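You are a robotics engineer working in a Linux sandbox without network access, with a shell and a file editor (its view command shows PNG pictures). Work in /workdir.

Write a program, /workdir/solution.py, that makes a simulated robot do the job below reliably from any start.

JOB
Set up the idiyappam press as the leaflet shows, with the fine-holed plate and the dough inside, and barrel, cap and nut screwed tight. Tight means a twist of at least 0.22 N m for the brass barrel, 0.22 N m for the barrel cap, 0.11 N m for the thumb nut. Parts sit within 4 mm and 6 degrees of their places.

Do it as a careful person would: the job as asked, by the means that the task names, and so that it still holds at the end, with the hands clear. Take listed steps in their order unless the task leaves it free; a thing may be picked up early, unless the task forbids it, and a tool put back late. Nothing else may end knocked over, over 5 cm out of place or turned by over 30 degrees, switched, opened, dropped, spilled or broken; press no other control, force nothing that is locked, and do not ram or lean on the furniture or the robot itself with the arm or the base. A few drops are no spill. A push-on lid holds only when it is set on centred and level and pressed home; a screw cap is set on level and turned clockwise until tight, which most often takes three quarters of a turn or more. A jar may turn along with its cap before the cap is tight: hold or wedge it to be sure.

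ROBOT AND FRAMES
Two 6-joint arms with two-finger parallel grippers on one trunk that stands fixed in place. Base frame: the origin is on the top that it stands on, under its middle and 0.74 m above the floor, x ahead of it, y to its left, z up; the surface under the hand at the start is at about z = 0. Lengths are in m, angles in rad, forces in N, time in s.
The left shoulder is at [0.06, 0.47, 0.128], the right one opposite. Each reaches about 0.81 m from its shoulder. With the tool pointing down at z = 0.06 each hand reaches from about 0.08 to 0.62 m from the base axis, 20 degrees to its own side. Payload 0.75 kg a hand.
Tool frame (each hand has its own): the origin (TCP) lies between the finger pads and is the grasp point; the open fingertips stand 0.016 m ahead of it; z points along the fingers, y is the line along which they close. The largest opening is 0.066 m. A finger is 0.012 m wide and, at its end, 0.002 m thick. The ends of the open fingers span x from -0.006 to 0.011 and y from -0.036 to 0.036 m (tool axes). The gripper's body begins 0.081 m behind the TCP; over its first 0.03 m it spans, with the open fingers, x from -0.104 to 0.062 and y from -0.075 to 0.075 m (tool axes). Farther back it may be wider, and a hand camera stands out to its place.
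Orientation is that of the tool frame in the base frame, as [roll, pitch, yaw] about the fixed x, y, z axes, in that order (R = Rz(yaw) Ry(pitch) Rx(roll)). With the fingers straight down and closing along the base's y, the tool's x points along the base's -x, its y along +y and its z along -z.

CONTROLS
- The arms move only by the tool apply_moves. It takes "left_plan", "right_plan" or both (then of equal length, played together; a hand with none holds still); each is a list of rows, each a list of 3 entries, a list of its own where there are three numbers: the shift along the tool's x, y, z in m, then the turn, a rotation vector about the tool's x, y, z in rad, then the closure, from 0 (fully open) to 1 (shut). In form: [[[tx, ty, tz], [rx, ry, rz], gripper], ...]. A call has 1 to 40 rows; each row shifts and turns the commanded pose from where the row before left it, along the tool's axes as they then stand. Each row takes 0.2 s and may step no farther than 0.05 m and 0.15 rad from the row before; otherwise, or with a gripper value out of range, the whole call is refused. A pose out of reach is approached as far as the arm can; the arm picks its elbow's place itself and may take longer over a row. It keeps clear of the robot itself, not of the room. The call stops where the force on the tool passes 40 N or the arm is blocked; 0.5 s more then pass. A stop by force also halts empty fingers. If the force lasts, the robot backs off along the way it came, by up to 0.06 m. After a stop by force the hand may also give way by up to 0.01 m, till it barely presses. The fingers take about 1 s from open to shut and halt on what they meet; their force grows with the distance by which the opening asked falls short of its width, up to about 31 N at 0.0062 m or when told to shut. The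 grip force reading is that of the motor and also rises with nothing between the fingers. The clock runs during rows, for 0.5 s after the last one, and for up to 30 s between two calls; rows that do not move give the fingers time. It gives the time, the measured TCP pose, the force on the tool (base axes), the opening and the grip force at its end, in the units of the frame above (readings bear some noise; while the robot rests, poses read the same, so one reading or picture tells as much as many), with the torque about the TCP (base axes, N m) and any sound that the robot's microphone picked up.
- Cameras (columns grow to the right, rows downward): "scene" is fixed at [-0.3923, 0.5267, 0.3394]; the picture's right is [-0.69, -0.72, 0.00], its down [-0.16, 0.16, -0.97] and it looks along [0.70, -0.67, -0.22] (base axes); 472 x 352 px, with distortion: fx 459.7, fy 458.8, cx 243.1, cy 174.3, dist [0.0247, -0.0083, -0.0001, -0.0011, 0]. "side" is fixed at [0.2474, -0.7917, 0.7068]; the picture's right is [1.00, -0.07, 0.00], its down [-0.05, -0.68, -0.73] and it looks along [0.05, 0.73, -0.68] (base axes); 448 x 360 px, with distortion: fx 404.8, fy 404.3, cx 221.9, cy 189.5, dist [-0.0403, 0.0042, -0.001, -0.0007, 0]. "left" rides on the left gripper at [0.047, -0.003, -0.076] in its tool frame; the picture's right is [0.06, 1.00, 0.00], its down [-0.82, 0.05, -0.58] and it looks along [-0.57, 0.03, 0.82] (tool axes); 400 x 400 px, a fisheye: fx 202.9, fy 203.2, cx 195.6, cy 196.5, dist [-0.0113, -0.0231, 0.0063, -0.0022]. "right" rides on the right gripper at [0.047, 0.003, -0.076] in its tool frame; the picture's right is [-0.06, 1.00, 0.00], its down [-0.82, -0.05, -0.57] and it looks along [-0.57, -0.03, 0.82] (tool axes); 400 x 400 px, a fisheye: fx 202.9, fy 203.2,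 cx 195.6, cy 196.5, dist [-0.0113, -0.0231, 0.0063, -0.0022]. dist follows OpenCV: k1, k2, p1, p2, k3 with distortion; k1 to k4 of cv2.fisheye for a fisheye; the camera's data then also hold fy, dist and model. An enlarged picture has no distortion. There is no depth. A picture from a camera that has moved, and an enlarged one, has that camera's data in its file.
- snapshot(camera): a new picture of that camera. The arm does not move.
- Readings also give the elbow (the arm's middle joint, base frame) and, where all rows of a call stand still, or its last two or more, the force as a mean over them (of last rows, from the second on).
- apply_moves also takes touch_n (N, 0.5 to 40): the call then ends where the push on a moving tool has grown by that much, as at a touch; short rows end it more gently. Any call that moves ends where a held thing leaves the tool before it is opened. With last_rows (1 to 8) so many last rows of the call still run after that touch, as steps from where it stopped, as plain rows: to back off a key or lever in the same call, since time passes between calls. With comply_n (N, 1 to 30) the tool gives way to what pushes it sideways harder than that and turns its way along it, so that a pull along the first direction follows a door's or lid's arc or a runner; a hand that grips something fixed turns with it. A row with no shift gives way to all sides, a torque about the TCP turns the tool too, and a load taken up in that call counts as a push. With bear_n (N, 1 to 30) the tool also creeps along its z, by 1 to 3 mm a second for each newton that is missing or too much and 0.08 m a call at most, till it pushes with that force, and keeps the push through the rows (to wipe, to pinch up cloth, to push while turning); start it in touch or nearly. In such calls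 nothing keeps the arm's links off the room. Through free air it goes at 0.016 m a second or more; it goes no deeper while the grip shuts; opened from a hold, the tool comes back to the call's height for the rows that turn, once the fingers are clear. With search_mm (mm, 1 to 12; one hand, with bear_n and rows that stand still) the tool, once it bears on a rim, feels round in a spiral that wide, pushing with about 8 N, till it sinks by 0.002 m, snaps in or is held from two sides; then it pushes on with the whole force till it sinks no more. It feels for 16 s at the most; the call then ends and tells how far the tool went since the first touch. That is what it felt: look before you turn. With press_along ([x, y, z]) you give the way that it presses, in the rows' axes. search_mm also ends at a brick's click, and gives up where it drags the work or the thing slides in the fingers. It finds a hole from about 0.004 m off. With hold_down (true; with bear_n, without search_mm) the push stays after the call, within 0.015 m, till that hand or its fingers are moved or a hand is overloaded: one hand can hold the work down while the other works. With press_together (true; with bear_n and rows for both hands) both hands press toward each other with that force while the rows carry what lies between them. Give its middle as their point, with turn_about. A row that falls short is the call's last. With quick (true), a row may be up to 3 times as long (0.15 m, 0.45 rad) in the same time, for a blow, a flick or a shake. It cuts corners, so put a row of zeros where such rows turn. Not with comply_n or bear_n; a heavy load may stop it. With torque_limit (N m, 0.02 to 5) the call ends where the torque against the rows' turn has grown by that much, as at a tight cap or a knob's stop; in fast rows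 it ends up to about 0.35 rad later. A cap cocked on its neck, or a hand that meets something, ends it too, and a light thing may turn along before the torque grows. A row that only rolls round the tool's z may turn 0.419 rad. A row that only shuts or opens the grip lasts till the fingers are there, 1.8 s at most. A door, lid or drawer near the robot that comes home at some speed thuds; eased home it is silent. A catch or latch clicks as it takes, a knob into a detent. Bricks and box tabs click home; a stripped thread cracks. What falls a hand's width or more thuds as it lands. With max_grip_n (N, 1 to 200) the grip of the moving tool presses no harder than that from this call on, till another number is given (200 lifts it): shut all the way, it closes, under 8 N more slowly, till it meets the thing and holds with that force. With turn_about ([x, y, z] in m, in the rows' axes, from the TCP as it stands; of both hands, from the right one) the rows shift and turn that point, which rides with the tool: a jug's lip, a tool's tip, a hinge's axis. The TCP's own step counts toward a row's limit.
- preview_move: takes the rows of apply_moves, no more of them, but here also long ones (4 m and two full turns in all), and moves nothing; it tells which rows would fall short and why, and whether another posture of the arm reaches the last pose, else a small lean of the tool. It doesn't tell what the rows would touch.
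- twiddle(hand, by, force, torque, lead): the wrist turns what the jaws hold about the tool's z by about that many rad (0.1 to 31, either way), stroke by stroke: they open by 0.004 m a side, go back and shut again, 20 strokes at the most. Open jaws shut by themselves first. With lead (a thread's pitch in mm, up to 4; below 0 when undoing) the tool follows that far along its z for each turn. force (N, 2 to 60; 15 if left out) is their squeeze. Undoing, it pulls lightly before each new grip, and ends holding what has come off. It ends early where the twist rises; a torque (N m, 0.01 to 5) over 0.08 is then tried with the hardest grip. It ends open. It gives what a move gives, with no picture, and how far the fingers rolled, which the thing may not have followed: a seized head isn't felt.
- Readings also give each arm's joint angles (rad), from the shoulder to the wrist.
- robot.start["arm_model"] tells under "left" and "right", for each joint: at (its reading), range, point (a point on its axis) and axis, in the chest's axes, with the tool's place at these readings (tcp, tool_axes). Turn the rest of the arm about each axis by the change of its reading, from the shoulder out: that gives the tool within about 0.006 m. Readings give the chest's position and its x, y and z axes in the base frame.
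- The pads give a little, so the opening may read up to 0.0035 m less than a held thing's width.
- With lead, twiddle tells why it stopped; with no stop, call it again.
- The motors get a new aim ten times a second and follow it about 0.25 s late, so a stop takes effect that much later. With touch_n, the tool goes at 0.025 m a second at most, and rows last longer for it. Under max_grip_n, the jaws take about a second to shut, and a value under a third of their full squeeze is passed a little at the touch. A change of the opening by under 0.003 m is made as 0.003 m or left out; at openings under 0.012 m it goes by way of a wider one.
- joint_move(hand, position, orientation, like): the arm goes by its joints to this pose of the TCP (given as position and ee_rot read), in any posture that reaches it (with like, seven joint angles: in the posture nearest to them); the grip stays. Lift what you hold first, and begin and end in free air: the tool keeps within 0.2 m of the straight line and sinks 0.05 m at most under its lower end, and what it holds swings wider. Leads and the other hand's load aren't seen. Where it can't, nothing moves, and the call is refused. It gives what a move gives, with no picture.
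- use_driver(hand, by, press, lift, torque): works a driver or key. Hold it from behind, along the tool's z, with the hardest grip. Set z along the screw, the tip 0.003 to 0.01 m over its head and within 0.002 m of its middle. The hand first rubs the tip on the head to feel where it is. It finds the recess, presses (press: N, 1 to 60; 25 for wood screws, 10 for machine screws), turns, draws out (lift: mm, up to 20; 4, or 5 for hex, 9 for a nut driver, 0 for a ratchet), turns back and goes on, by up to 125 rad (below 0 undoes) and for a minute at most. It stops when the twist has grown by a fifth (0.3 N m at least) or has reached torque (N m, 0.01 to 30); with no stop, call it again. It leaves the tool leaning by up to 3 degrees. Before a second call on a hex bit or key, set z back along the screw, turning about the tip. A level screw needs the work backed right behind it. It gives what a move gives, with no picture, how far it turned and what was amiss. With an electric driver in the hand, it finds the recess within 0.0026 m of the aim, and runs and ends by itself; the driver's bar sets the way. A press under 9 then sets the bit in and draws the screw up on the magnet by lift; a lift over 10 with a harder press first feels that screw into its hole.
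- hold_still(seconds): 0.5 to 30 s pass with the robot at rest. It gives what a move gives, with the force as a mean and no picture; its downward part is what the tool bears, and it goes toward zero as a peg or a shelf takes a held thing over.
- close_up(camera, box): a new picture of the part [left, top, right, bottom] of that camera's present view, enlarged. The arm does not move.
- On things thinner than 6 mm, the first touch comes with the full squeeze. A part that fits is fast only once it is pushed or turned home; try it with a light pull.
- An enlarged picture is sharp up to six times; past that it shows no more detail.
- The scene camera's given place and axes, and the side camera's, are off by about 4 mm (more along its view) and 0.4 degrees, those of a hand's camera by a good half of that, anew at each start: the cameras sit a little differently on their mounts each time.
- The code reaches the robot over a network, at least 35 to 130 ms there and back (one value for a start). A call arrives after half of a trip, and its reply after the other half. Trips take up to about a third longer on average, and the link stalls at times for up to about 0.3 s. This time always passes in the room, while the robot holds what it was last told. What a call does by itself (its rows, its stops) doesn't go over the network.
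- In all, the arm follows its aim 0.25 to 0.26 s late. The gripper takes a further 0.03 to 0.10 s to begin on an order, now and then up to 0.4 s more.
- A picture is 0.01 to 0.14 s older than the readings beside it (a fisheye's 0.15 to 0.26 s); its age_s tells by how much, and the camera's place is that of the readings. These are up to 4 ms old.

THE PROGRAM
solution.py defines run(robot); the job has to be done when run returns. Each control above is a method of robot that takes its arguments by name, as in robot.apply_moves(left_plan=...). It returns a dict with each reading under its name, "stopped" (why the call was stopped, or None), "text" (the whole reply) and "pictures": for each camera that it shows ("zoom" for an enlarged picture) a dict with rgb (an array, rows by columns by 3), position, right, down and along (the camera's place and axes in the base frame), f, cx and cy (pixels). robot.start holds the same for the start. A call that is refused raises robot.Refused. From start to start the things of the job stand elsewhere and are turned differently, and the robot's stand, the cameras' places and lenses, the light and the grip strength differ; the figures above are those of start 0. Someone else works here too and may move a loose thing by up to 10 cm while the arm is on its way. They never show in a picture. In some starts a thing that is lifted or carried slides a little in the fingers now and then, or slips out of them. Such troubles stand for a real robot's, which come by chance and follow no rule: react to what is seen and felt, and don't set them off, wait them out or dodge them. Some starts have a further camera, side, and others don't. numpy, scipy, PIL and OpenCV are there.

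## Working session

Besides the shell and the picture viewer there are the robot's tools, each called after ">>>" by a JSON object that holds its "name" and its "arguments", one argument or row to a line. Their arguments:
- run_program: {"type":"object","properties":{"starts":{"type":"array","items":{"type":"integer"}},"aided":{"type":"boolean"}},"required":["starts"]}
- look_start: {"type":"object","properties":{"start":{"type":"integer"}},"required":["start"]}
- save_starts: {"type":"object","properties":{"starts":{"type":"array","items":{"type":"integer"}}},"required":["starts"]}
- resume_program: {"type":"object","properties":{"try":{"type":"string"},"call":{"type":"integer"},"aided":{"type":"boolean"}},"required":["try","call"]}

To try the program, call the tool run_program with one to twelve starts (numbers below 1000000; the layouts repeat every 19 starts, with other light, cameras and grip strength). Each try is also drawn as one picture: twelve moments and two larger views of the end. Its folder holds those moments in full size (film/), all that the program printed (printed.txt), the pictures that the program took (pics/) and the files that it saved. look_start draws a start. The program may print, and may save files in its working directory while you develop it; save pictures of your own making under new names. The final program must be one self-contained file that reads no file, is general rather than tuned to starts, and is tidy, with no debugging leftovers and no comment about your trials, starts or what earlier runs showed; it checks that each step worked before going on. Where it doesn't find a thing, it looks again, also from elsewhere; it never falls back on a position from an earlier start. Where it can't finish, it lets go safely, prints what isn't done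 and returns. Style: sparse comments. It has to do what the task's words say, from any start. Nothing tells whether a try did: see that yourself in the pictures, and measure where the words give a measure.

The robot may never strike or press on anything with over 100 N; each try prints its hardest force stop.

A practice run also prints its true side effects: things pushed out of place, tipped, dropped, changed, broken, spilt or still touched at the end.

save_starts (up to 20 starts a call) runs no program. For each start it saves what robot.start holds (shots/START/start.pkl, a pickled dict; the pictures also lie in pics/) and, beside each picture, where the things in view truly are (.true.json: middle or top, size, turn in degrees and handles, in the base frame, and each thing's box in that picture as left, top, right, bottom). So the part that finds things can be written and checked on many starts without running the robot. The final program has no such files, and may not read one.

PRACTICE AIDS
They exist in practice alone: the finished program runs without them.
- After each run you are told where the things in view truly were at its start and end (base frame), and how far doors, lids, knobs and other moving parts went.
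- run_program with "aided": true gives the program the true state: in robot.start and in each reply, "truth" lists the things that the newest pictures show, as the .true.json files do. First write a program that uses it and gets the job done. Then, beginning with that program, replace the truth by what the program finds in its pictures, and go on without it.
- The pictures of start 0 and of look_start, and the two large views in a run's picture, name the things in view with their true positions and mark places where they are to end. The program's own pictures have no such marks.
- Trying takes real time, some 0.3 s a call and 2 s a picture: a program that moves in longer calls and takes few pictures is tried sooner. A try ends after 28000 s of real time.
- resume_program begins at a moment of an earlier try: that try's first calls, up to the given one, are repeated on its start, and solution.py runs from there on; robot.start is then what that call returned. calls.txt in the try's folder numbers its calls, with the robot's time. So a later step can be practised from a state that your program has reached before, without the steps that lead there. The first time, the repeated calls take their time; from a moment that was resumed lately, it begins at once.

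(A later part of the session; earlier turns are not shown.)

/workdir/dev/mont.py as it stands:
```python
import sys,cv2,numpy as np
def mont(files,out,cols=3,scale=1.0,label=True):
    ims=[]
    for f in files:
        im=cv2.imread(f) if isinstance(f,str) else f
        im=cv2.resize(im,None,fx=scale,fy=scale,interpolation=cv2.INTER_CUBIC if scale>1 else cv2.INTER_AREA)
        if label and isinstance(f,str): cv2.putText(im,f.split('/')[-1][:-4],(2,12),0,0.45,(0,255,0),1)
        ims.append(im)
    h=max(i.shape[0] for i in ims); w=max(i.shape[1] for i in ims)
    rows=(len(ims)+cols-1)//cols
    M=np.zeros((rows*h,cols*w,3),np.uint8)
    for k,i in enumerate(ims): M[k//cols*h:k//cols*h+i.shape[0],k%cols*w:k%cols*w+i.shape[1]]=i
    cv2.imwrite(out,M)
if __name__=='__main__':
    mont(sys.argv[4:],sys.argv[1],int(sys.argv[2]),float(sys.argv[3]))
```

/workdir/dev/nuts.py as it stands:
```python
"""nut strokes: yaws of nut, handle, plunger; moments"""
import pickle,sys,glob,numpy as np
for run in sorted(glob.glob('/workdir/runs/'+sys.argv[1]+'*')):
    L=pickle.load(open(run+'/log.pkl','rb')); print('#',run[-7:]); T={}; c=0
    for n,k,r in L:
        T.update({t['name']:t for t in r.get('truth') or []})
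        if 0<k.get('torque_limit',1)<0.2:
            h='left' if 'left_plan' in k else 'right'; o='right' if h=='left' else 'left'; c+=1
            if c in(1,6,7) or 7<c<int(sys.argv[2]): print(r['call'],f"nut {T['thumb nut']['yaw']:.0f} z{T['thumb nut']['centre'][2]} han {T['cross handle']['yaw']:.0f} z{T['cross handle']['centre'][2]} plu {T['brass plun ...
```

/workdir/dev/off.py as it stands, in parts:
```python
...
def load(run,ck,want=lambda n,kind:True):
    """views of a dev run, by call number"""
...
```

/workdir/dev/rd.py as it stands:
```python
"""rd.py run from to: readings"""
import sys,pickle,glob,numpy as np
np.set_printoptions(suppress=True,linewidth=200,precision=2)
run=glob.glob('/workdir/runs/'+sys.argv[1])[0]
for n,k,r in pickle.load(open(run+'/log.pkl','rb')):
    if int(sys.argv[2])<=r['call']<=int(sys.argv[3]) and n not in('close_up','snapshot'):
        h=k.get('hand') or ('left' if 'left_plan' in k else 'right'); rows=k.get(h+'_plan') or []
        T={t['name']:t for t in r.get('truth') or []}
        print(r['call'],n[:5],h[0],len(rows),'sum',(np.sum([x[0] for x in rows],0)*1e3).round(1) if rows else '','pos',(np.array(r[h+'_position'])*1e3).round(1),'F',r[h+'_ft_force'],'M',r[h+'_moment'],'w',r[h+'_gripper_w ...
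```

View /workdir/start0/pics/000_scene.png

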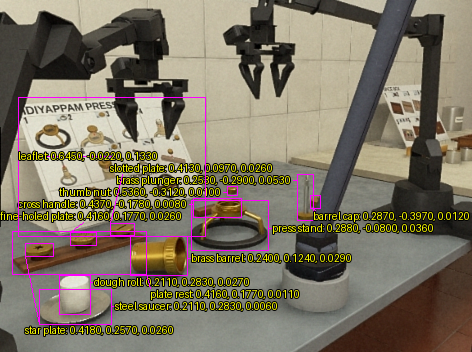

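```bash
cd /workdir && python3 dev/lg.py 044 && python3 dev/nuts.py 044 14 && ls runs/044_start10 | head -50 && ls runs
```

```text
# 044_start1
h61 
 59 fine: l0 
 85 barr: l60 5.2 5.2 5.2 0.3T 0.1T 
 174 doug: l0 
 209 plun: l0 
 241 cap:: r0 [220 -40 0]L0 l0 5.2 5.2 5.2 0.2T 0.3T 
 367 hand: r0 [340 -10 0]L0 l0 W@416(2.8>-1.5 at 201) 
 422 nut:: r30 lowq@474(nut  0.59) 5.2 5.2 5.2 lowq@501(nut  0.58) 5.2 lowq@511(nut  0.58) 5.2 lowq@521(nut  0.59) 5.2 5.2 1.7T 1.3T 0.1T lowq@580(hand 0.14) lowq@583(hand 0.17) X@583<the handle is not seen on the press> RECOVER@583 
 602 nut:: lowq@616(stan 0.57) lowq@617(hand 0.17) X@617<the handle is not seen on the press> RECOVER@617 
 637 nut:: lowq@652(stan 0.56) lowq@653(hand 0.18) X@653<the handle is not seen on the press> RECOVER@653 
 673 nut:: lowq@687(stan 0.56) lowq@688(hand 0.16) X@688<the handle is not seen on the press> RECOVER@688 
 708 nut:: lowq@721(stan 0.56) lowq@722(hand 0.17) X@722<the handle is not seen on the press> | end  722 1152 
# 044_start10
h61 h61 
 85 fine: l15 
 111 barr: l120 [410 334 34]L97 l60 5.2 5.2 5.2 0.3T 0.1T 
 222 doug: l30 W@244(3.0>-0.4 at 142) 
 260 plun: r30 
 292 cap:: r30 [170 -240 0]L0 r0 W@333(2.8>-0.1 at 219) 5.2 5.2 5.2 0.2T 0.3T 
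 414 hand: r0 
 448 nut:: r0 5.2 5.2 5.2 5.2 5.2 5.2 5.2 5.2 4.0T 0.6T lowq@591(stan 0.50) X@591<the stand is not where it was> RECOVER@591 
 611 nut:: 1.3T 0.4T | end  659 1151 
# 044_start18
h61 
 60 fine: l0 [270 30 0]L0 r0 
 138 barr: l90 [210 184 34]L97 r45 5.2 5.2 5.2T 0.2T 
 245 doug: l30 
 283 plun: r15 
 315 cap:: r0 W@349(2.9>0.8 at 182) 5.2 5.2 5.2 0.2T 0.3T 
 428 hand: r0 W@453(3.0>-0.0 at 217) lowq@464(plun 0.57) 
 465 nut:: r0 5.2 5.2 5.2 5.2 5.2 5.2 5.2 1.8T 0.4T lowq@609(stan 0.57) | end  627  992 
# 044_start3
h61 
 59 fine: lowq@62(stan 0.15) X@62<the stand is not where it was> RECOVER@62 h61 
 84 fine: l0 
 128 barr: r45 5.2 5.2 5.2 0.3T 0.1T 
 232 doug: l0 W@251(2.5>0.3 at 147) 
 266 plun: r30 lowq@285(plun 0.56) 
 301 cap:: r0 [270 -30 0]L0 l0 5.2 5.2 5.2 0.2T 0.2T 
 428 hand: r0 [270 -10 0]L0 l0 
 483 nut:: r30 5.2 5.2 5.2 5.2 5.2 5.2 5.2 2.0T 1.1T 0.1T lowq@643(hand 0.15) lowq@646(hand 0.16) X@646<the handle is not seen on the press> RECOVER@646 
 665 nut:: lowq@685(hand 0.26) X@685<the handle is not seen on the press> RECOVER@685 
 705 nut:: lowq@727(hand 0.14) X@727<the handle is not seen on the press> RECOVER@727 
 747 nut:: lowq@766(hand 0.15) X@766<the handle is not seen on the press> RECOVER@766 
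 786 nut:: lowq@801(hand 0.15) X@801<the handle is not seen on the press> | end  801 1254 
# 044_start5
h61 
 59 fine: l0 
 105 barr: l105 [220 166 34]L97 l60 5.2 5.2 5.2T 0.2T 
 204 doug: l15 
 240 plun: r15 W@261(2.8>-0.8 at 142) W@269(3.6>-2.4 at 125) 
 276 cap:: r15 [370 30 0]L0 l0 W@325(3.0>0.4 at 209) W@340(3.0>0.4 at 155) 5.2 5.2 5.2 0.3T 0.1T 
 408 hand: r0 [340 0 0]L0 l0 
 466 nut:: r15 W@495(5.1>1.0 at 220) 5.2 5.2 5.2 5.2 5.2 5.2 5.2 4.3T 4.0T 1.3T 1.5T 0.9T 3.9T X@663<the nut does not get tight> RECOVER@663 X@674<the right arm was stopped on its way> RECOVER@674 
 695 nut:: 5.2 5.2 5.2 5.2 0.8T 5.2 2.5T 2.2T 1.5T 0.5T lowq@821(stan 0.46) X@821<the stand is not where it was> RECOVER@821 
 840 nut:: 5.2 0.7T 2.2T 0.5T lowq@915(stan 0.45) X@915<the stand is not where it was> RECOVER@915 
 935 nut:: 5.1T 0.9T 0.9T 5.2 3.3T 2.4T 5.2 0.8T 0.3T lowq@1045(hand 0.10) lowq@1048(hand 0.18) X@1048<the handle is not seen on the press> | end 1048 1746 
# 044_start8
h61 
 60 fine: lowq@65(stan 0.09) X@65<the stand is not where it was> RECOVER@65 h61 
 87 fine: l0 
 111 barr: l105 [270 156 34]L97 l60 5.2 5.2 5.2T 0.2T 
 204 doug: l0 W@229(2.7>-0.1 at 138) 
 241 plun: r15 W@268(3.6>-0.1 at 134) 
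 277 cap:: r0 [350 0 0]L0 l0 5.2 5.2 5.2T 0.1T 
 390 hand: r0 [330 0 0]L0 l0 W@437(3.3>-1.2 at 216) 
 448 nut:: r15 5.2 5.2 5.2 5.2 5.2 5.2 5.2 3.2T lowq@585(nut  0.57) 0.7T 1.2T 0.1T lowq@621(stan 0.44) X@621<the stand is not where it was> RECOVER@621 
 640 nut:: 2.3T 0.6T lowq@687(hand 0.12) lowq@690(hand 0.12) X@690<the handle is not seen on the press> RECOVER@690 
 709 nut:: lowq@726(stan 0.57) lowq@727(hand 0.11) X@727<the handle is not seen on the press> RECOVER@727 
 747 nut:: lowq@762(stan 0.58) lowq@763(hand 0.13) X@763<the handle is not seen on the press> RECOVER@763 
 783 nut:: lowq@799(stan 0.58) lowq@800(hand 0.12) X@800<the handle is not seen on the press> | end  800 1289 
# _start1
479 nut -175 z0.23 han 167 z0.207 plu -7 z0.174 Mz 0.0 Fz 0.5 help g 32.8 w 0.009 
525 nut 141 z0.226 han 166 z0.208 plu -8 z0.174 Mz 0.03 Fz 0.3 help g 33.0 w 0.0088 
535 nut -157 z0.225 han 166 z0.207 plu -7 z0.174 Mz 0.05 Fz 0.2 help g 33.0 w 0.0088 
543 nut 105 z0.225 han 162 z0.207 plu -12 z0.174 Mz -0.03 Fz -0.7 help g 33.1 w 0.0088 T
557 nut 32 z0.224 han 136 z0.206 plu -38 z0.173 Mz -0.11 Fz -1.4 help g 32.9 w 0.0088 T
570 nut 31 z0.224 han 142 z0.206 plu -31 z0.173 Mz -0.15 Fz 0.8 help g 32.6 w 0.0088 T
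# start10
496 nut -161 z0.23 han -59 z0.208 plu -149 z0.174 Mz 0.03 Fz -0.6 help g 26.9 w 0.009 
542 nut 154 z0.226 han -60 z0.208 plu -150 z0.174 Mz 0.01 Fz 0.6 help g 26.9 w 0.0087 
551 nut -144 z0.225 han -60 z0.208 plu -150 z0.174 Mz 0.05 Fz 0.4 help g 27.0 w 0.0087 
560 nut -80 z0.225 han 100 z0.208 plu 10 z0.174 Mz 0.13 Fz 1.7 help g 27.2 w 0.0081 
569 nut 55 z0.225 han -123 z0.207 plu 147 z0.174 Mz -0.09 Fz 3.1 help g 27.0 w 0.0081 T
583 nut 32 z0.224 han -146 z0.207 plu 124 z0.173 Mz -0.11 Fz 3.6 help g 27.1 w 0.0081 T
638 nut -40 z0.225 han 142 z0.207 plu 52 z0.174 Mz -0.15 Fz 1.7 help g 26.6 w 0.0081 T
647 nut -61 z0.225 han 121 z0.207 plu 31 z0.174 Mz -0.08 Fz 2.9 help g 26.8 w 0.0081 T
# start18
517 nut -132 z0.23 han 10 z0.207 plu 8 z0.174 Mz 0.01 Fz -0.5 help g 28.2 w 0.0091 
565 nut -175 z0.226 han 8 z0.207 plu 7 z0.174 Mz 0.06 Fz -2.0 help g 27.9 w 0.0089 
578 nut -112 z0.225 han 8 z0.208 plu 7 z0.174 Mz 0.06 Fz -0.1 help g 27.8 w 0.0089 
587 nut 145 z0.225 han 0 z0.208 plu -2 z0.174 Mz -0.03 Fz 0.3 help g 28.3 w 0.0088 T
601 nut 141 z0.225 han -1 z0.207 plu -3 z0.174 Mz -0.11 Fz 0.8 help g 28.2 w 0.0086 T
# _start3
537 nut -102 z0.229 han 41 z0.207 plu -49 z0.173 Mz 0.03 Fz 0.4 help g 32.5 w 0.0092 
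591 nut -149 z0.226 han 41 z0.207 plu -49 z0.174 Mz 0.03 Fz -0.3 help g 32.8 w 0.0088 
599 nut -84 z0.225 han 41 z0.207 plu -49 z0.174 Mz 0.01 Fz 0.3 help g 33.2 w 0.0088 
608 nut 163 z0.225 han 19 z0.207 plu -71 z0.174 Mz -0.1 Fz 2.0 help g 32.9 w 0.0082 T
621 nut 99 z0.224 han 2 z0.207 plu -88 z0.173 Mz -0.16 Fz 2.2 help g 32.9 w 0.0082 T
634 nut 96 z0.224 han 6 z0.207 plu -84 z0.174 Mz -0.15 Fz 1.9 help g 33.2 w 0.0082 T
# _start5
528 nut -107 z0.23 han 57 z0.207 plu 147 z0.174 Mz 0.0 Fz -8.5 help g 23.2 w 0.0112 
578 nut -152 z0.226 han 53 z0.207 plu 143 z0.174 Mz 0.02 Fz -0.4 help g 23.2 w 0.0112 
588 nut -86 z0.226 han 53 z0.208 plu 143 z0.175 Mz 0.0 Fz -3.8 help g 22.7 w 0.0112 
598 nut 47 z0.225 han -74 z0.208 plu 16 z0.175 Mz -0.06 Fz -0.5 help g 22.8 w 0.0088 T
612 nut -154 z0.225 han 85 z0.207 plu 176 z0.174 Mz -0.05 Fz -0.6 help g 22.8 w 0.0084 T
625 nut 145 z0.225 han 25 z0.208 plu 115 z0.174 Mz -0.14 Fz -0.1 help g 23.4 w 0.008 T
637 nut 60 z0.225 han -59 z0.208 plu 31 z0.175 Mz -0.07 Fz -0.4 help g 22.5 w 0.008 T
650 nut 22 z0.225 han -97 z0.208 plu -7 z0.175 Mz -0.04 Fz -0.2 help g 23.2 w 0.0072 T
660 nut 176 z0.225 han 58 z0.208 plu 149 z0.174 Mz -0.07 Fz -0.6 help g 22.9 w 0.0064 T
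# _start8
510 nut 89 z0.23 han 18 z0.208 plu 19 z0.174 Mz 0.02 Fz -0.8 help g 31.6 w 0.009 
558 nut 41 z0.227 han 19 z0.208 plu 19 z0.175 Mz 0.02 Fz 1.4 help g 32.6 w 0.009 
567 nut 103 z0.226 han 19 z0.209 plu 19 z0.175 Mz 0.0 Fz -0.4 help g 31.8 w 0.009 
580 nut -70 z0.226 han -66 z0.208 plu -66 z0.175 Mz -0.13 Fz -0.6 help g 31.8 w 0.0084 T
594 nut -77 z0.225 han -72 z0.207 plu -74 z0.174 Mz -0.09 Fz -0.6 help g 32.4 w 0.0081 T
604 nut -137 z0.225 han -83 z0.207 plu -84 z0.174 Mz -0.16 Fz 0.5 help g 32.2 w 0.0081 T
613 nut -147 z0.224 han -85 z0.207 plu -87 z0.173 Mz -0.12 Fz 0.6 help g 31.8 w 0.0081 T
668 nut 121 z0.224 han -178 z0.207 plu -179 z0.173 Mz -0.15 Fz -0.1 help g 31.9 w 0.0084 T
678 nut 88 z0.224 han 149 z0.207 plu 148 z0.173 Mz -0.12 Fz -0.2 help g 32.1 w 0.0081 T
calls.txt
ck_0.pkl
ck_111.pkl
ck_158.pkl
ck_222.pkl
ck_260.pkl
ck_292.pkl
ck_360.pkl
ck_414.pkl
ck_448.pkl
ck_478.pkl
ck_591.pkl
ck_611.pkl
ck_85.pkl
film
film.png
log.pkl
log.txt
pics
printed.txt
solution.py
v0059.jpg
v0085.jpg
v0088.jpg
v0090.jpg
v0092.jpg
v0096.jpg
v0098.jpg
v0099.jpg
v0101.jpg
v0110.jpg
v0111.jpg
v0114.jpg
v0116.jpg
v0118.jpg
v0124.jpg
v0126.jpg
v0130.jpg
v0134.jpg
v0136.jpg
v0138.jpg
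v0142.jpg
v0144.jpg
v0145.jpg
v0147.jpg
v0157.jpg
v0158.jpg
v0162.jpg
v0164.jpg
v0166.jpg
002_start0
003_start0
004_start0
005_start0
005_start8
006_start0
007_start0
008_start0
009_start0
009_start8
010_start19
011_start20
011_start22
011_start23
011_start24
011_start26
011_start29
011_start30
011_start34
011_start37
012_start0
013_start0
014_start0
015_start0
016_start0
017_start0
018_start0
019_start0
020_start0
021_start0
022_start0
023_start0
024_start0
025_start0
026_start0
027_start0
028_start0
029_start0
030_start0
031_start0
032_start0
033_start0
034_start0
035_start0
036_start0
037_start15
038_start15
039_start0
040_start0
041_start0
042_start1
042_start18
042_start3
042_start5
043_start18
044_start1
044_start10
044_start18
044_start3
044_start5
044_start8
```

```bash
cd /workdir && ls runs/044_start10/film runs/044_start18/film | head -40; cat runs/044_start10/printed.txt | tail; ls /workdir/pics | head; ls start0/pics; cat start0/pics/000_scene.json | head -60
```

```text
runs/044_start10/film:
00_0s.png
01_50s.png
02_85s.png
03_128s.png
04_212s.png
05_268s.png
06_373s.png
07_469s.png
08_655s.png
09_893s.png
10_997s.png
11_1162s.png

runs/044_start18/film:
00_0s.png
01_47s.png
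02_75s.png
03_123s.png
04_158s.png
05_237s.png
06_306s.png
07_431s.png
08_540s.png
09_764s.png
10_901s.png
11_1002s.png
Trouble: the stand is not where it was.
left to do: [] calls 662 t 1162 cpu 95
000_left.json
000_left.png
000_right.json
000_right.png
000_scene.json
000_scene.png
000_side.json
000_side.png
{"position": [-0.3923, 0.5267, 0.3394], "right": [-0.6911, -0.7228, 0.0], "down": [-0.1624, 0.1553, -0.9744], "along": [0.7043, -0.6734, -0.2248], "f": 459.7, "cx": 243.1, "cy": 174.3, "fy": 458.8, "dist": [0.0247, -0.0083, -0.0001, -0.0011, 0], "model": "radial", "age_s": 0.033}
```

View /workdir/runs/044_start18/film.png

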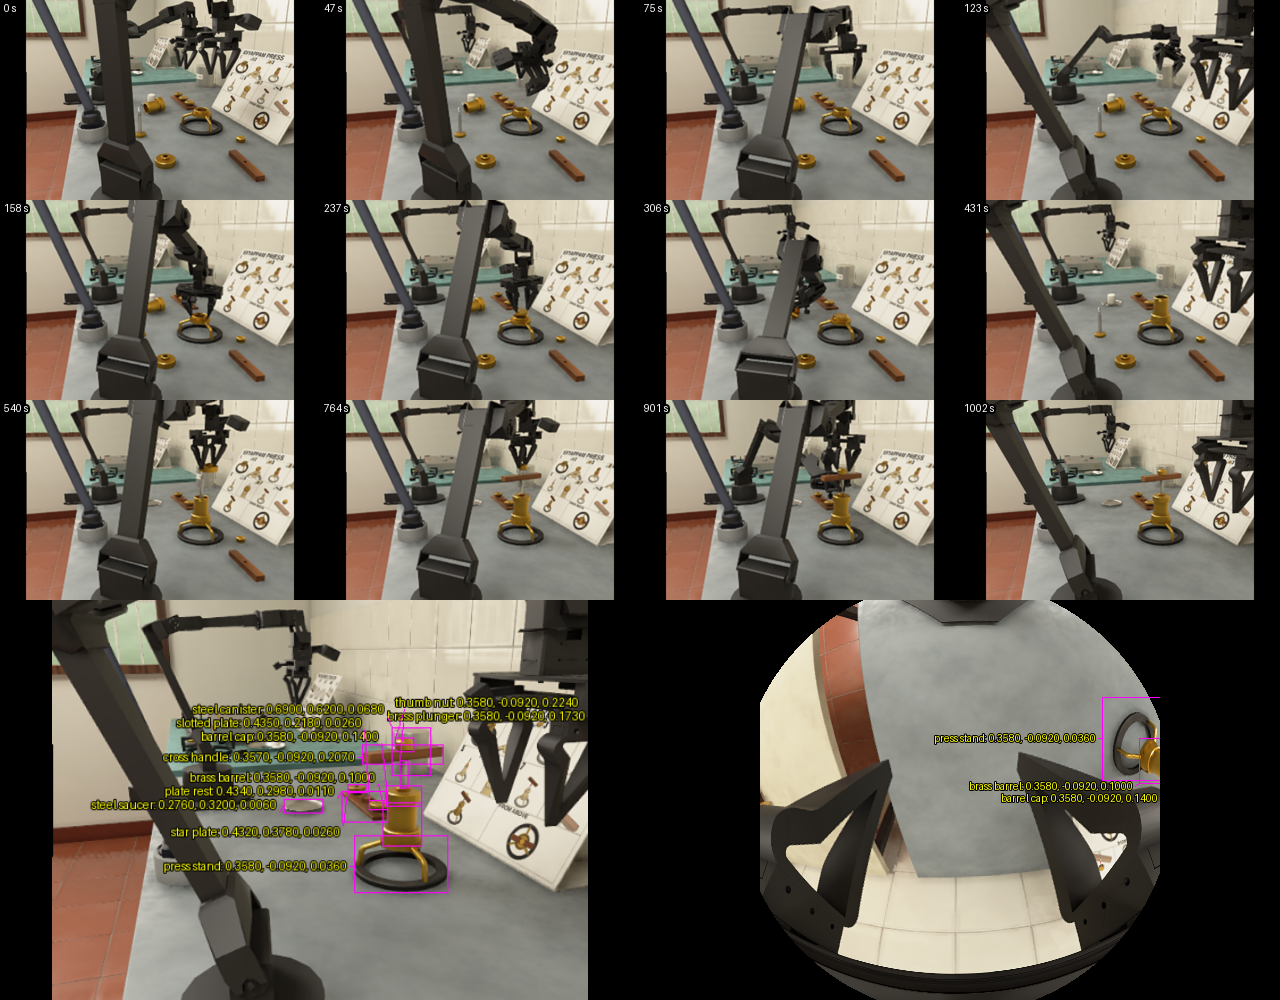

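```bash
cd /workdir && python3 dev/rd.py 044_start10 478 492 'brass plunger' | cut -c1-230; python3 dev/rd.py 044_start10 548 592 'brass plunger' | cut -c1-230; sed -n 1284,1295p runs/039_start0/solution.py; sed -n 1603,1628p runs/039_start0/solution.py; cat dev/off.py | head -80
```

```text
479 apply l 1 sum [0. 0. 0.] pos [294.3 498.1 249.5] F [-1.0, 1.1, -0.3] M [-0.05, -0.09, 0.0] w 0.0339 g 0.1 None ([0.229, -0.106, 0.173], -149.0, 0)
480 apply l 37 sum [-259.8 -165.6  380.8] pos [263.6 -56.4 173.1] F [0.6, -1.0, 1.8] M [0.05, -0.07, -0.07] w 0.0339 g 0.0 None ([0.229, -0.106, 0.173], -149.0, 0)
482 apply l 5 sum [-1.3  2.7 35.2] pos [243.8 -83.8 169.4] F [-4.2, 6.3, 2.0] M [-0.04, -0.01, -0.19] w 0.0339 g 0.1 None ([0.229, -0.106, 0.173], -149.0, 0)
484 apply l 4 sum [ 0.   0.2 23.4] pos [ 229.6 -102.3  169. ] F [-3.7, 5.6, 1.2] M [-0.07, 0.01, -0.16] w 0.0339 g 0.1 None ([0.229, -0.106, 0.173], -149.0, 0)
486 apply l 1 sum [-0.2  1.  -0.8] pos [ 230.1 -102.8  169.2] F [-3.2, 5.4, 1.8] M [-0.03, 0.04, -0.12] w 0.0339 g 0.1 None ([0.229, -0.106, 0.173], -149.0, 0)
487 apply l 1 sum [-5.8 -2.8 -0.2] pos [ 230.4 -103.   169.5] F [-1.7, 1.7, 1.5] M [0.09, -0.07, 0.07] w 0.0339 g 0.0 None ([0.229, -0.106, 0.173], -149.0, 0)
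488 apply l 3 sum [0. 0. 0.] pos [ 230.5 -103.   169.8] F [-1.7, 2.3, -0.3] M [-0.03, -0.02, 0.08] w 0.009 g 26.9 None ([0.228, -0.105, 0.174], -148.0, 0)
489 apply r 10 sum [0. 0. 0.] pos [ 229.2 -109.1  260.7] F [-0.6, -0.9, -0.7] M [-0.03, 0.04, -0.01] w 0.051 g 0.1 None ([0.228, -0.105, 0.174], -148.0, 0)
491 apply r 2 sum [-2.4  0.1 13.1] pos [ 229.4 -108.1  243.2] F [3.6, 5.6, 3.1] M [-0.13, 0.08, 0.05] w 0.051 g 0.0 None ([0.228, -0.105, 0.174], -148.0, 0)
492 apply r 1 sum [-0.3 -0.3  0.2] pos [ 228.7 -108.5  242.1] F [2.9, 5.5, 2.2] M [-0.15, 0.07, 0.01] w 0.051 g 0.2 None ([0.228, -0.105, 0.174], -148.0, 0)
548 apply r 1 sum [-0.4 -0.4  0.4] pos [ 226.6 -107.8  239. ] F [3.8, 5.6, 2.9] M [-0.14, 0.06, -0.01] w 0.0501 g 0.1 None ([0.228, -0.105, 0.174], -150.0, 1)
549 apply r 1 sum [ 1.8 -0.1  2.1] pos [ 226.3 -107.7  239.2] F [-0.1, -1.3, -2.0] M [0.06, 0.0, -0.01] w 0.0501 g 0.1 None ([0.228, -0.105, 0.174], -150.0, 1)
550 apply r 3 sum [0. 0. 0.] pos [ 226.3 -107.7  239.3] F [0.1, -2.0, -0.2] M [0.0, 0.04, -0.02] w 0.0273 g 27.3 None ([0.228, -0.105, 0.174], -150.0, 1)
551 apply r 39 sum [0.  0.  0.8] pos [ 226.6 -107.8  239.6] F [2.1, 2.7, 0.4] M [-0.04, -0.11, 0.05] w 0.027 g 27.2 None ([0.227, -0.105, 0.174], -150.0, 1)
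552 apply r 1 sum [ 0.  -0.  -1.4] pos [ 226.7 -107.8  239.6] F [0.2, 0.3, -4.3] M [0.1, -0.04, 0.02] w 0.027 g 27.0 None ([0.228, -0.105, 0.174], -150.0, 1)
553 apply r 1 sum [0. 0. 0.] pos [ 226.5 -108.2  239.5] F [-0.1, 0.4, 0.3] M [-0.11, 0.07, -0.01] w 0.0501 g 0.1 None ([0.228, -0.105, 0.174], -150.0, 1)
554 apply r 14 sum [0. 0. 0.] pos [ 226.8 -108.6  240.5] F [-0.2, -1.5, 0.6] M [0.03, 0.01, 0.01] w 0.0501 g 0.0 None ([0.228, -0.105, 0.174], -150.0, 1)
556 apply r 1 sum [ 0.5 -0.1  5.7] pos [ 226.1 -107.4  240.2] F [0.3, 1.8, 2.2] M [-0.18, 0.04, 0.0] w 0.0501 g 0.0 None ([0.228, -0.105, 0.174], -150.0, 1)
557 apply r 1 sum [1.4 0.4 4.4] pos [ 226.6 -107.2  237. ] F [0.7, 0.4, 2.0] M [-0.19, 0.02, 0.01] w 0.0501 g 0.0 None ([0.228, -0.105, 0.174], -150.0, 1)
558 apply r 1 sum [-1.3 -0.4 -6.4] pos [ 226.6 -107.2  236.8] F [1.7, 1.5, 1.3] M [-0.13, 0.04, -0.02] w 0.0501 g 0.0 None ([0.228, -0.105, 0.174], -150.0, 1)
559 apply r 3 sum [0. 0. 0.] pos [ 226.8 -107.3  236.9] F [0.7, 2.3, 0.5] M [-0.13, 0.08, 0.04] w 0.0267 g 27.1 None ([0.228, -0.105, 0.174], -150.0, 1)
560 apply r 39 sum [0.  0.  0.8] pos [ 226.1 -107.   237.7] F [1.7, 2.5, 1.7] M [-0.17, 0.06, 0.13] w 0.0267 g 26.6 None ([0.227, -0.104, 0.174], 10.0, 1)
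561 apply r 1 sum [ 0.3 -0.5 -1.5] pos [ 226.2 -107.   237.7] F [2.4, 3.5, 0.7] M [-0.12, 0.06, 0.03] w 0.0267 g 27.1 None ([0.228, -0.104, 0.174], 10.0, 1)
562 apply r 1 sum [0. 0. 0.] pos [ 226.1 -106.9  237.7] F [-1.3, -1.6, -1.2] M [0.03, -0.08, -0.01] w 0.0507 g 0.1 None ([0.228, -0.104, 0.174], 10.0, 1)
563 apply r 14 sum [0. 0. 0.] pos [ 226.  -107.7  238.7] F [0.3, 0.9, -0.3] M [-0.1, 0.01, 0.02] w 0.0507 g 0.0 None ([0.228, -0.104, 0.174], 10.0, 1)
565 apply r 1 sum [0.6 0.1 3.8] pos [ 226.9 -107.2  238.8] F [0.3, 1.1, 2.3] M [-0.09, 0.13, 0.06] w 0.0507 g 0.1 None ([0.228, -0.104, 0.174], 10.0, 1)
566 apply r 1 sum [-0.  -1.   2.3] pos [ 226.7 -106.7  238. ] F [0.5, 1.3, 2.1] M [-0.16, 0.06, 0.04] w 0.0507 g 0.1 None ([0.228, -0.104, 0.174], 10.0, 1)
567 apply r 1 sum [-0.   0.8 -5.5] pos [ 226.6 -106.9  238. ] F [1.5, 0.7, 0.8] M [-0.09, 0.02, -0.01] w 0.0507 g 0.0 None ([0.228, -0.104, 0.174], 10.0, 1)
568 apply r 3 sum [0. 0. 0.] pos [ 226.6 -106.8  238. ] F [0.9, 2.2, 1.2] M [-0.16, 0.06, -0.03] w 0.0264 g 26.8 None ([0.228, -0.104, 0.174], 10.0, 1)
569 apply r 39 sum [0.  0.  0.8] pos [ 226.7 -106.5  238.5] F [1.2, 2.5, 3.1] M [-0.23, 0.05, -0.09] w 0.0261 g 27.0 stopped in row 32 (right hand) ([0.228, -0.104, 0.174], 147.0, 2)
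570 joint r 0 sum  pos [ 226.9 -106.1  237.3] F [0.1, 0.6, 7.5] M [-0.24, 0.08, 0.04] w 0.0261 g 27.2 None ([0.228, -0.104, 0.173], 147.0, 2)
571 apply r 1 sum [-0.   0.5 -1.2] pos [ 227.  -106.1  237.1] F [-0.1, 0.0, 7.2] M [-0.34, 0.06, 0.07] w 0.0261 g 26.9 None ([0.228, -0.104, 0.173], 147.0, 2)
572 apply r 1 sum [0. 0. 0.] pos [ 226.9 -106.1  237.1] F [-0.4, -1.5, -1.7] M [0.05, 0.02, 0.01] w 0.0501 g 0.1 None ([0.228, -0.104, 0.173], 147.0, 1)
573 apply r 11 sum [0. 0. 0.] pos [ 227.  -105.3  235. ] F [-0.4, -0.4, -0.2] M [0.03, -0.03, 0.01] w 0.0501 g 0.0 None ([0.228, -0.104, 0.173], 147.0, 1)
575 apply r 1 sum [0.5 0.1 3.4] pos [ 227.  -105.   234.9] F [0.6, 1.3, 3.5] M [-0.15, 0.06, 0.0] w 0.0501 g 0.1 None ([0.228, -0.104, 0.173], 147.0, 1)
576 apply r 1 sum [0.1 0.6 0.4] pos [ 226.9 -105.2  233.3] F [0.8, 1.5, 2.5] M [-0.15, 0.09, 0.02] w 0.0501 g 0.1 None ([0.228, -0.104, 0.173], 147.0, 1)
577 apply r 1 sum [0.1 0.  0.7] pos [ 226.6 -105.7  231.1] F [-2.1, -3.8, -2.1] M [0.16, -0.07, 0.03] w 0.0501 g 0.1 None ([0.228, -0.104, 0.173], 147.0, 1)
578 apply r 1 sum [ -2.3   1.3 -10.1] pos [ 227.5 -106.2  231.9] F [0.9, 2.9, -1.7] M [0.12, -0.02, 0.0] w 0.0501 g 0.1 None ([0.228, -0.104, 0.173], 147.0, 1)
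579 apply r 1 sum [-0.7 -0.7 -1.3] pos [ 227.3 -106.6  232.3] F [1.6, 1.1, -3.2] M [0.17, -0.01, -0.02] w 0.0501 g 0.2 None ([0.228, -0.104, 0.173], 147.0, 1)
580 apply r 1 sum [-0.4 -0.6 -1.2] pos [ 227.3 -107.   233.9] F [1.0, -0.1, -3.0] M [0.21, -0.01, 0.0] w 0.0501 g 0.1 None ([0.228, -0.104, 0.173], 147.0, 1)
581 apply r 1 sum [1.2 0.7 7.9] pos [ 227.8 -106.5  234. ] F [1.7, 4.0, 2.5] M [-0.16, 0.02, 0.0] w 0.0501 g 0.1 None ([0.228, -0.104, 0.173], 147.0, 1)
582 apply r 3 sum [0. 0. 0.] pos [ 226.5 -107.   234. ] F [-0.3, 0.3, 0.7] M [-0.05, 0.11, -0.01] w 0.027 g 27.4 None ([0.228, -0.104, 0.173], 147.0, 1)
583 apply r 39 sum [0.  0.  0.8] pos [ 226.  -106.5  234. ] F [2.0, 3.3, 3.6] M [-0.29, 0.07, -0.11] w 0.0261 g 26.5 stopped in row 7 (right hand): ([0.228, -0.104, 0.173], 124.0, 1)
584 joint r 0 sum  pos [ 226.  -106.5  233.9] F [0.2, 1.1, 0.2] M [0.03, 0.18, -0.01] w 0.0261 g 26.9 None ([0.228, -0.104, 0.173], 124.0, 1)
585 apply r 1 sum [ 0.   0.1 -0.4] pos [ 226.  -106.5  233.8] F [1.5, 3.3, 3.3] M [-0.22, 0.09, 0.09] w 0.0261 g 26.8 None ([0.228, -0.104, 0.173], 124.0, 1)
586 apply r 1 sum [0. 0. 0.] pos [ 225.3 -105.9  233.7] F [-0.8, 0.6, 0.1] M [0.02, -0.07, -0.01] w 0.0501 g 0.1 None ([0.228, -0.104, 0.173], 124.0, 1)
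587 apply r 4 sum [ -0.5  -2.2 -18. ] pos [ 225.6 -106.3  253. ] F [-1.7, -4.4, -3.2] M [0.13, -0.06, -0.02] w 0.0501 g 0.1 None ([0.228, -0.104, 0.173], 124.0, 1)
588 apply l 2 sum [0. 0. 0.] pos [ 225.8 -107.2  171. ] F [0.4, -0.5, 0.2] M [0.01, -0.02, 0.01] w 0.0339 g 0.1 None ([0.229, -0.105, 0.173], 123.0, 0)
589 apply l 4 sum [ -6.7  -2.8 -55.3] pos [259.  -63.9 169.8] F [4.8, -4.9, -2.0] M [0.01, 0.01, 0.16] w 0.0339 g 0.1 None ([0.229, -0.105, 0.172], 123.0, 0)
590 apply l 36 sum [ 271.7  134.9 -398.2] pos [290.9 497.1 246.8] F [3.4, -0.6, 2.3] M [-0.04, -0.15, 0.0] w 0.0339 g 0.0 None ([0.229, -0.105, 0.171], 123.0, 0)
592 apply l 1 sum [0. 0. 0.] pos [289.6 497.7 247.6] F [4.2, -0.6, 2.4] M [-0.03, 0.05, -0.04] w 0.066 g 0.0 None ([0.229, -0.105, 0.171], 123.0, 0)
def brace(room, handle):
    """The cost and the pose, in the handle's frame, of the best hold on an end of the handle from the side."""
    arm, best = room.arm, (np.inf, None)
    for turn, slope in itertools.product(around(2), (0, 0.17, 0.33)):
        G = spin(turn) @ pose((0.066, 0, 0.008), rot_y(-np.pi / 2 - slope))
        qs = [arm.reach(backed(handle @ spin(a) @ G, d), 0.5) for a in (0, -PLAY) for d in (0, 0.05)]
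        if all(q is not None for q in qs) and np.ptp(qs, axis=0).max() < 1:
            clear = min(room.gap(q, 0.046) for q in qs)
            cost = max(map(strain, qs)) + 3 * np.exp(-clear / 0.01) + abs(slope - 0.17)
            if clear > 0.006 and cost < best[0]:
                best = cost, G
    return best
    def tighten(self, part):
        """Screws a part down. For the nut, the other hand keeps the handle and the plunger from turning along."""
        arm, handle = self.turner(), self.kit.handle
        helper = self.other(arm)
        if part is self.kit.nut:
            G = brace(self.room(helper, handle), handle.T)[1]
            if G is None:
                raise Trouble("no hand can hold the handle")
            self.approach(helper, handle, G, 0.05, handle.opening)
            helper.relax()
            helper.open_to(handle.width + 2.5 * MM, rest=1)
            held = helper.tool
        else:
            self.park(helper)
        self.screw(arm, part)
        arm.slide(backed(arm.tool, part.away), rest=2)
        if part is self.kit.nut:
            axis = pose(handle.T[:3, 3])
            helper.slide(axis @ spin(-PLAY) @ inverse(axis) @ held, step=0.003, rest=2, free=False)
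            handle.T = handle.T @ spin(-PLAY)
            helper.open_to(handle.opening, rest=1)
            helper.slide(backed(helper.tool, 0.05))
            self.park(helper)
        if not self.is_seated(arm, part, 0):
            self.stroke(arm, part, -STROKE, 2 * part.torque)
            raise Trouble(f"the {part.name} has jammed on its thread")
import sys,glob,pickle,json,time; sys.path.insert(0,'/workdir/dev')
for _f in sorted(glob.glob('/workdir/src/*.py')): exec(compile(open(_f).read(),_f,'exec'))
from mont import mont
np.set_printoptions(suppress=True,linewidth=200,precision=2)
SURVEYS=['010_start19']+sorted(f.split('/')[-1] for f in glob.glob('/workdir/runs/011_*'))
def pic(run,p): return dict(p,rgb=cv2.imread(f'/workdir/runs/{run}/pics/'+p['file'])[:,:,::-1].copy())
class Fake:
    def __init__(s,run):
        s.log=pickle.load(open(f'/workdir/runs/{run}/log.pkl','rb')); s.start=dict(s.log[0][2]); s.start['pictures']={c:pic(run,p) for c,p in s.start['pictures'].items()}
def survey(run):
    rb=Fake(run); A={h:Arm(rb,h) for h in('left','right')}; rec,truth=pickle.load(open(f'/workdir/runs/{run}/rec.pkl','rb')); V={}
    for h,kind,q,w,p in rec:
        a=A[h]; a.q=q; a.width=w; V.setdefault(kind,[]).append(View(pic(run,list(p.values())[0]),a))
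    return rb,A,V,truth
def true_pose(t):
    T=pose(t['centre'],rot_z(t['yaw']*DEG)@rot_y((t.get('tilt') or 0)*DEG)); return T@pose((0,0,-t['size'][2]/2))
def draw(v,items,k=2,mask=True):
    im=v.rgb[:,:,::-1].copy()
    if mask:
        e=cv2.morphologyEx(v.free.astype(np.uint8),cv2.MORPH_GRADIENT,np.ones((2,2),np.uint8))>0; im[e]=(0,200,0)
    im=cv2.resize(im,None,fx=k,fy=k,interpolation=cv2.INTER_CUBIC)
    for shape,T in items:
        X=v.visible_edges(shape,T,[])[0]
        for u in v.project(apply(T,X)):
            u=np.round((u+0.5)*k-0.5).astype(int); im[u[1],u[0]]=(255,0,255); im[u[1],u[0]+1]=(255,255,0)
    return im
class Dummy:
    def __init__(s,start): s.start=start
def load(run,ck,want=lambda n,kind:True):
    """views of a dev run, by call number"""
    s=pickle.load(open('/workdir/runs/'+ck,'rb')); log=pickle.load(open(f'/workdir/runs/{run}/log.pkl','rb')); A={}
    for d in s['arms']:
        a=Arm.__new__(Arm); a.__dict__.update(d); a.load=None; A[d['side']]=a
    V={}
    for n,k,r in log:
        for h,a in A.items():
            if h+'_position' in r: a.read(r)
        if n in('close_up','snapshot') and want(r['call'],n): V[r['call']]=View(pic(run,list(r['pictures'].values())[0]),A[k['camera']])
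    K=Kit()
    for t,T in zip(K.things,s['T']): t.T=T
    return V,K,A,log
NM={'stand':'press stand','plate rest':'plate rest','barrel':'brass barrel','cap':'barrel cap','plunger':'brass plunger','nut':'thumb nut','handle':'cross handle','dough':'dough roll','fine-holed plate':'fine-holed plate','leaflet':'leaflet','saucer':'steel saucer'}
def layout(s):
    T={}
    for f in glob.glob(f'/workdir/shots/{s}/pics/*.true.json'):
        for t in json.load(open(f))['things']: T[t['name']]=t
    if s==10: T=pickle.load(open('/workdir/runs/011_start29/rec.pkl','rb'))[1]
    J=Job(Dummy(pickle.load(open(f'/workdir/shots/{s}/start.pkl','rb')))); K=J.kit
    for t in K.things:
        if t.name in NM: t.T=true_pose(T[NM[t.name]])
    for t,n in zip(K.spares,('slotted plate','star plate')): t.T=true_pose(T[n])
    for a in J.arms: a.q=a.reach(pose((0.3,-0.5*a.sign,0.25),DOWN)); a.tool=a.tool_at(a.q)
    return J
def note(*a): pass
def topview(J,extra=(),k=600):
    im=np.full((int(0.85*k),int(1.2*k),3),255,np.uint8); px=lambda p:(int((0.6-p[1])*k),int((0.75-p[0])*k))
    for t in J.known():
        for p in apply(t.T,t.shape.points): cv2.circle(im,px(p),1,(0,140,200) if t.colour=='brass' else (90,90,90),-1)
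    for a in J.arms:
        cv2.circle(im,px(a.shoulder),5,(0,0,0),-1); cv2.circle(im,px(a.shoulder),int(0.5*k),(200,200,200),1)
    for p,c in extra: cv2.circle(im,px(p),3,c,-1)
    return im
def job_at(ck):
    s=pickle.load(open('/workdir/runs/'+ck,'rb')); J=Job(Dummy(pickle.load(open('/workdir/shots/0/start.pkl','rb')))); K=J.kit
    for t,T in zip(K.things,s['T']): t.T=T
    J.fitted=[K.things[i] for i in s['fitted']]
    for a,d in zip(J.arms,s['arms']): a.__dict__.update(d); a.load=None if d['load'] is None else K.things[d['load']]
    return J
def job_at(ck):
    s=pickle.load(open('/workdir/runs/'+ck,'rb')); J=Job(Dummy(pickle.load(open('/workdir/shots/0/start.pkl','rb')))); K=J.kit
    for t,T in zip(K.things,s['T']): t.T=T
    for k,v in s['lists'].items(): setattr(J,k,[K.things[i] for i in v])
    for a,d in zip(J.arms,s['arms']): a.__dict__.update(d); a.load=None if d['load'] is None else K.things[d['load']]
    return J
```

```bash
cd /workdir && cat > dev/zt.py <<'E'
import pickle,sys,glob
run=glob.glob('/workdir/runs/'+sys.argv[1])[0]; last=None; T={}
for n,k,r in pickle.load(open(run+'/log.pkl','rb')):
    T.update({t['name']:t for t in r.get('truth') or []})
    if int(sys.argv[2])<=r['call']<=int(sys.argv[3]):
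        seen={t['name'] for t in r.get('truth') or []}
        s=' '.join(f"{x.split()[-1][:4] if x!='dough roll' else 'doug'}{'*'*(x in seen)} {T[x]['centre'][2]*1e3:.0f}/{T[x].get('tilt')}/{T[x]['yaw']:.0f}" for x in('fine-holed plate','dough roll','brass plunger','barrel cap','cross handle','thumb nut'))
        if s.replace('*','')!=last: print(r['call'],f"{r.get('time_s',0):.0f}",n[:5],[a for a in k if 'plan' in a or a=='hand'],s)
        last=s.replace('*','')
E
python3 dev/zt.py 044_start10 580 662; python3 dev/zt.py 044_start1 566 730 | head -30; python3 - <<'E'
import pickle
L=pickle.load(open('/workdir/runs/044_start10/log.pkl','rb'))
for n,k,r in L:
    if r['call'] in(583,590): print(r['text'][-400:]); print([t for t in r['truth'] if t['name'] in('dough roll','thumb nut','cross handle')])
E
```

```text
580 1002 apply ['right_plan'] plat* 72/0/-45 doug* 98/0/15 plun* 173/1/147 cap* 140/0/121 hand* 207/1/-123 nut* 224/1/56
583 1008 apply ['right_plan'] plat* 72/0/-45 doug* 98/0/14 plun* 173/1/124 cap* 140/0/121 hand* 207/1/-146 nut* 224/1/32
588 1014 apply ['left_plan'] plat* 72/0/-45 doug* 98/0/14 plun* 173/0/123 cap* 140/0/121 hand* 207/0/-147 nut* 224/0/32
589 1015 apply ['left_plan'] plat* 72/0/-45 doug* 98/0/14 plun* 172/0/123 cap* 140/0/121 hand* 205/0/-147 nut* 223/0/32
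590 1023 apply ['left_plan'] plat* 72/0/-45 doug* 97/0/14 plun* 171/0/123 cap* 140/0/121 hand* 205/0/-147 nut* 222/0/32
625 1100 apply ['left_plan'] plat* 72/0/-45 doug* 98/0/14 plun* 172/0/123 cap* 140/0/121 hand* 206/0/-147 nut* 223/0/32
627 1110 apply ['right_plan'] plat* 72/0/-45 doug* 98/0/14 plun* 173/0/123 cap* 140/0/121 hand* 207/0/-147 nut* 224/0/32
638 1125 apply ['right_plan'] plat* 72/0/-45 doug* 99/0/12 plun* 174/1/52 cap* 140/0/121 hand* 207/1/142 nut* 225/1/-40
647 1135 apply ['right_plan'] plat* 72/0/-45 doug* 99/0/12 plun* 174/1/31 cap* 140/0/121 hand* 207/1/121 nut* 225/1/-61
650 1138 apply ['right_plan'] plat* 72/0/-45 doug* 98/0/12 plun* 174/1/31 cap* 140/0/121 hand* 207/1/121 nut* 225/1/-61
651 1140 apply ['right_plan'] plat* 72/0/-45 doug* 99/0/12 plun* 174/1/31 cap* 140/0/121 hand* 207/1/121 nut* 225/1/-61
652 1141 apply ['left_plan'] plat* 72/0/-45 doug* 97/0/12 plun* 171/0/31 cap* 140/0/121 hand* 205/0/121 nut* 222/0/-61
653 1142 apply ['left_plan'] plat* 72/0/-45 doug* 97/0/12 plun* 171/0/31 cap* 140/0/121 hand* 204/0/121 nut* 222/0/-61
566 876 apply ['left_plan'] plat* 72/0/-59 doug* 98/0/-143 plun* 173/1/-37 cap* 140/0/13 hand* 207/1/136 nut* 224/1/32
569 879 apply ['left_plan'] plat* 72/0/-59 doug* 98/0/-143 plun* 173/1/-37 cap* 140/0/13 hand* 206/1/136 nut* 224/1/32
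570 881 apply ['left_plan'] plat* 72/0/-59 doug* 98/0/-143 plun* 173/1/-31 cap* 140/0/13 hand* 206/1/142 nut* 224/1/31
571 881 joint ['hand'] plat* 72/0/-59 doug* 98/0/-143 plun* 173/1/-31 cap* 140/0/13 hand* 207/1/142 nut* 224/1/31
575 886 apply ['right_plan'] plat* 72/0/-59 doug* 98/0/-143 plun* 172/0/-31 cap* 140/0/13 hand* 205/0/143 nut* 222/0/32
576 887 apply ['right_plan'] plat* 72/0/-59 doug* 97/0/-143 plun* 171/0/-31 cap* 140/0/13 hand* 204/0/143 nut* 222/0/32
rip_force: 26.5
right_joint angles: [1.129, 0.145, 0.0, 1.368, 0.026, 1.639, -1.962]
right_elbow: [0.1041, -0.378, 0.416]
right joints allow a turn about the tool's z of: [4.887, -1.047]
chest position: [0.0001, -0.0, 0.1281]
chest axes: [[1.0, 0.0, 0.0], [0.0, 1.0, 0.0], [0.0, 0.0, 1.0]]
stopped in row 7 (right hand): the torque grew by the amount asked; the commanded pose is now the measured one
[{'name': 'dough roll', 'centre': [0.229, -0.104, 0.098], 'size': [0.039, 0.039, 0.045], 'yaw': 14.0, 'tilt': 0, 'foot_top_z': [0.076, 0.121]}, {'name': 'cross handle', 'centre': [0.228, -0.104, 0.207], 'size': [0.14, 0.024, 0.016], 'yaw': -146.0, 'tilt': 1, 'foot_top_z': [0.198, 0.215]}, {'name': 'thumb nut', 'centre': [0.227, -0.104, 0.224], 'size': [0.028, 0.028, 0.019], 'yaw': 32.0, 'tilt': 1, 'foot_top_z': [0.214, 0.234]}]
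.9]
right_mean force: [-1.79, -2.33, -1.5]
right_moment: [0.07, -0.04, -0.01]
right_gripper_width: 0.0501
right_grip_force: 0.1
right_joint angles: [1.131, 0.155, 0.0, 1.288, 0.026, 1.71, -1.962]
right_elbow: [0.1049, -0.3751, 0.415]
left joints allow a turn about the tool's z of: [2.967, -2.967]
chest position: [0.0001, -0.0, 0.1281]
chest axes: [[1.0, 0.0, 0.0], [0.0, 1.0, 0.0], [0.0, 0.0, 1.0]]
[{'name': 'dough roll', 'centre': [0.229, -0.104, 0.097], 'size': [0.039, 0.039, 0.045], 'yaw': 14.0, 'tilt': 0, 'foot_top_z': [0.075, 0.12]}, {'name': 'cross handle', 'centre': [0.23, -0.105, 0.205], 'size': [0.14, 0.024, 0.016], 'yaw': -147.0, 'tilt': 0, 'foot_top_z': [0.197, 0.213]}, {'name': 'thumb nut', 'centre': [0.229, -0.105, 0.222], 'size': [0.028, 0.028, 0.019], 'yaw': 32.0, 'tilt': 0, 'foot_top_z': [0.213, 0.232]}]
```

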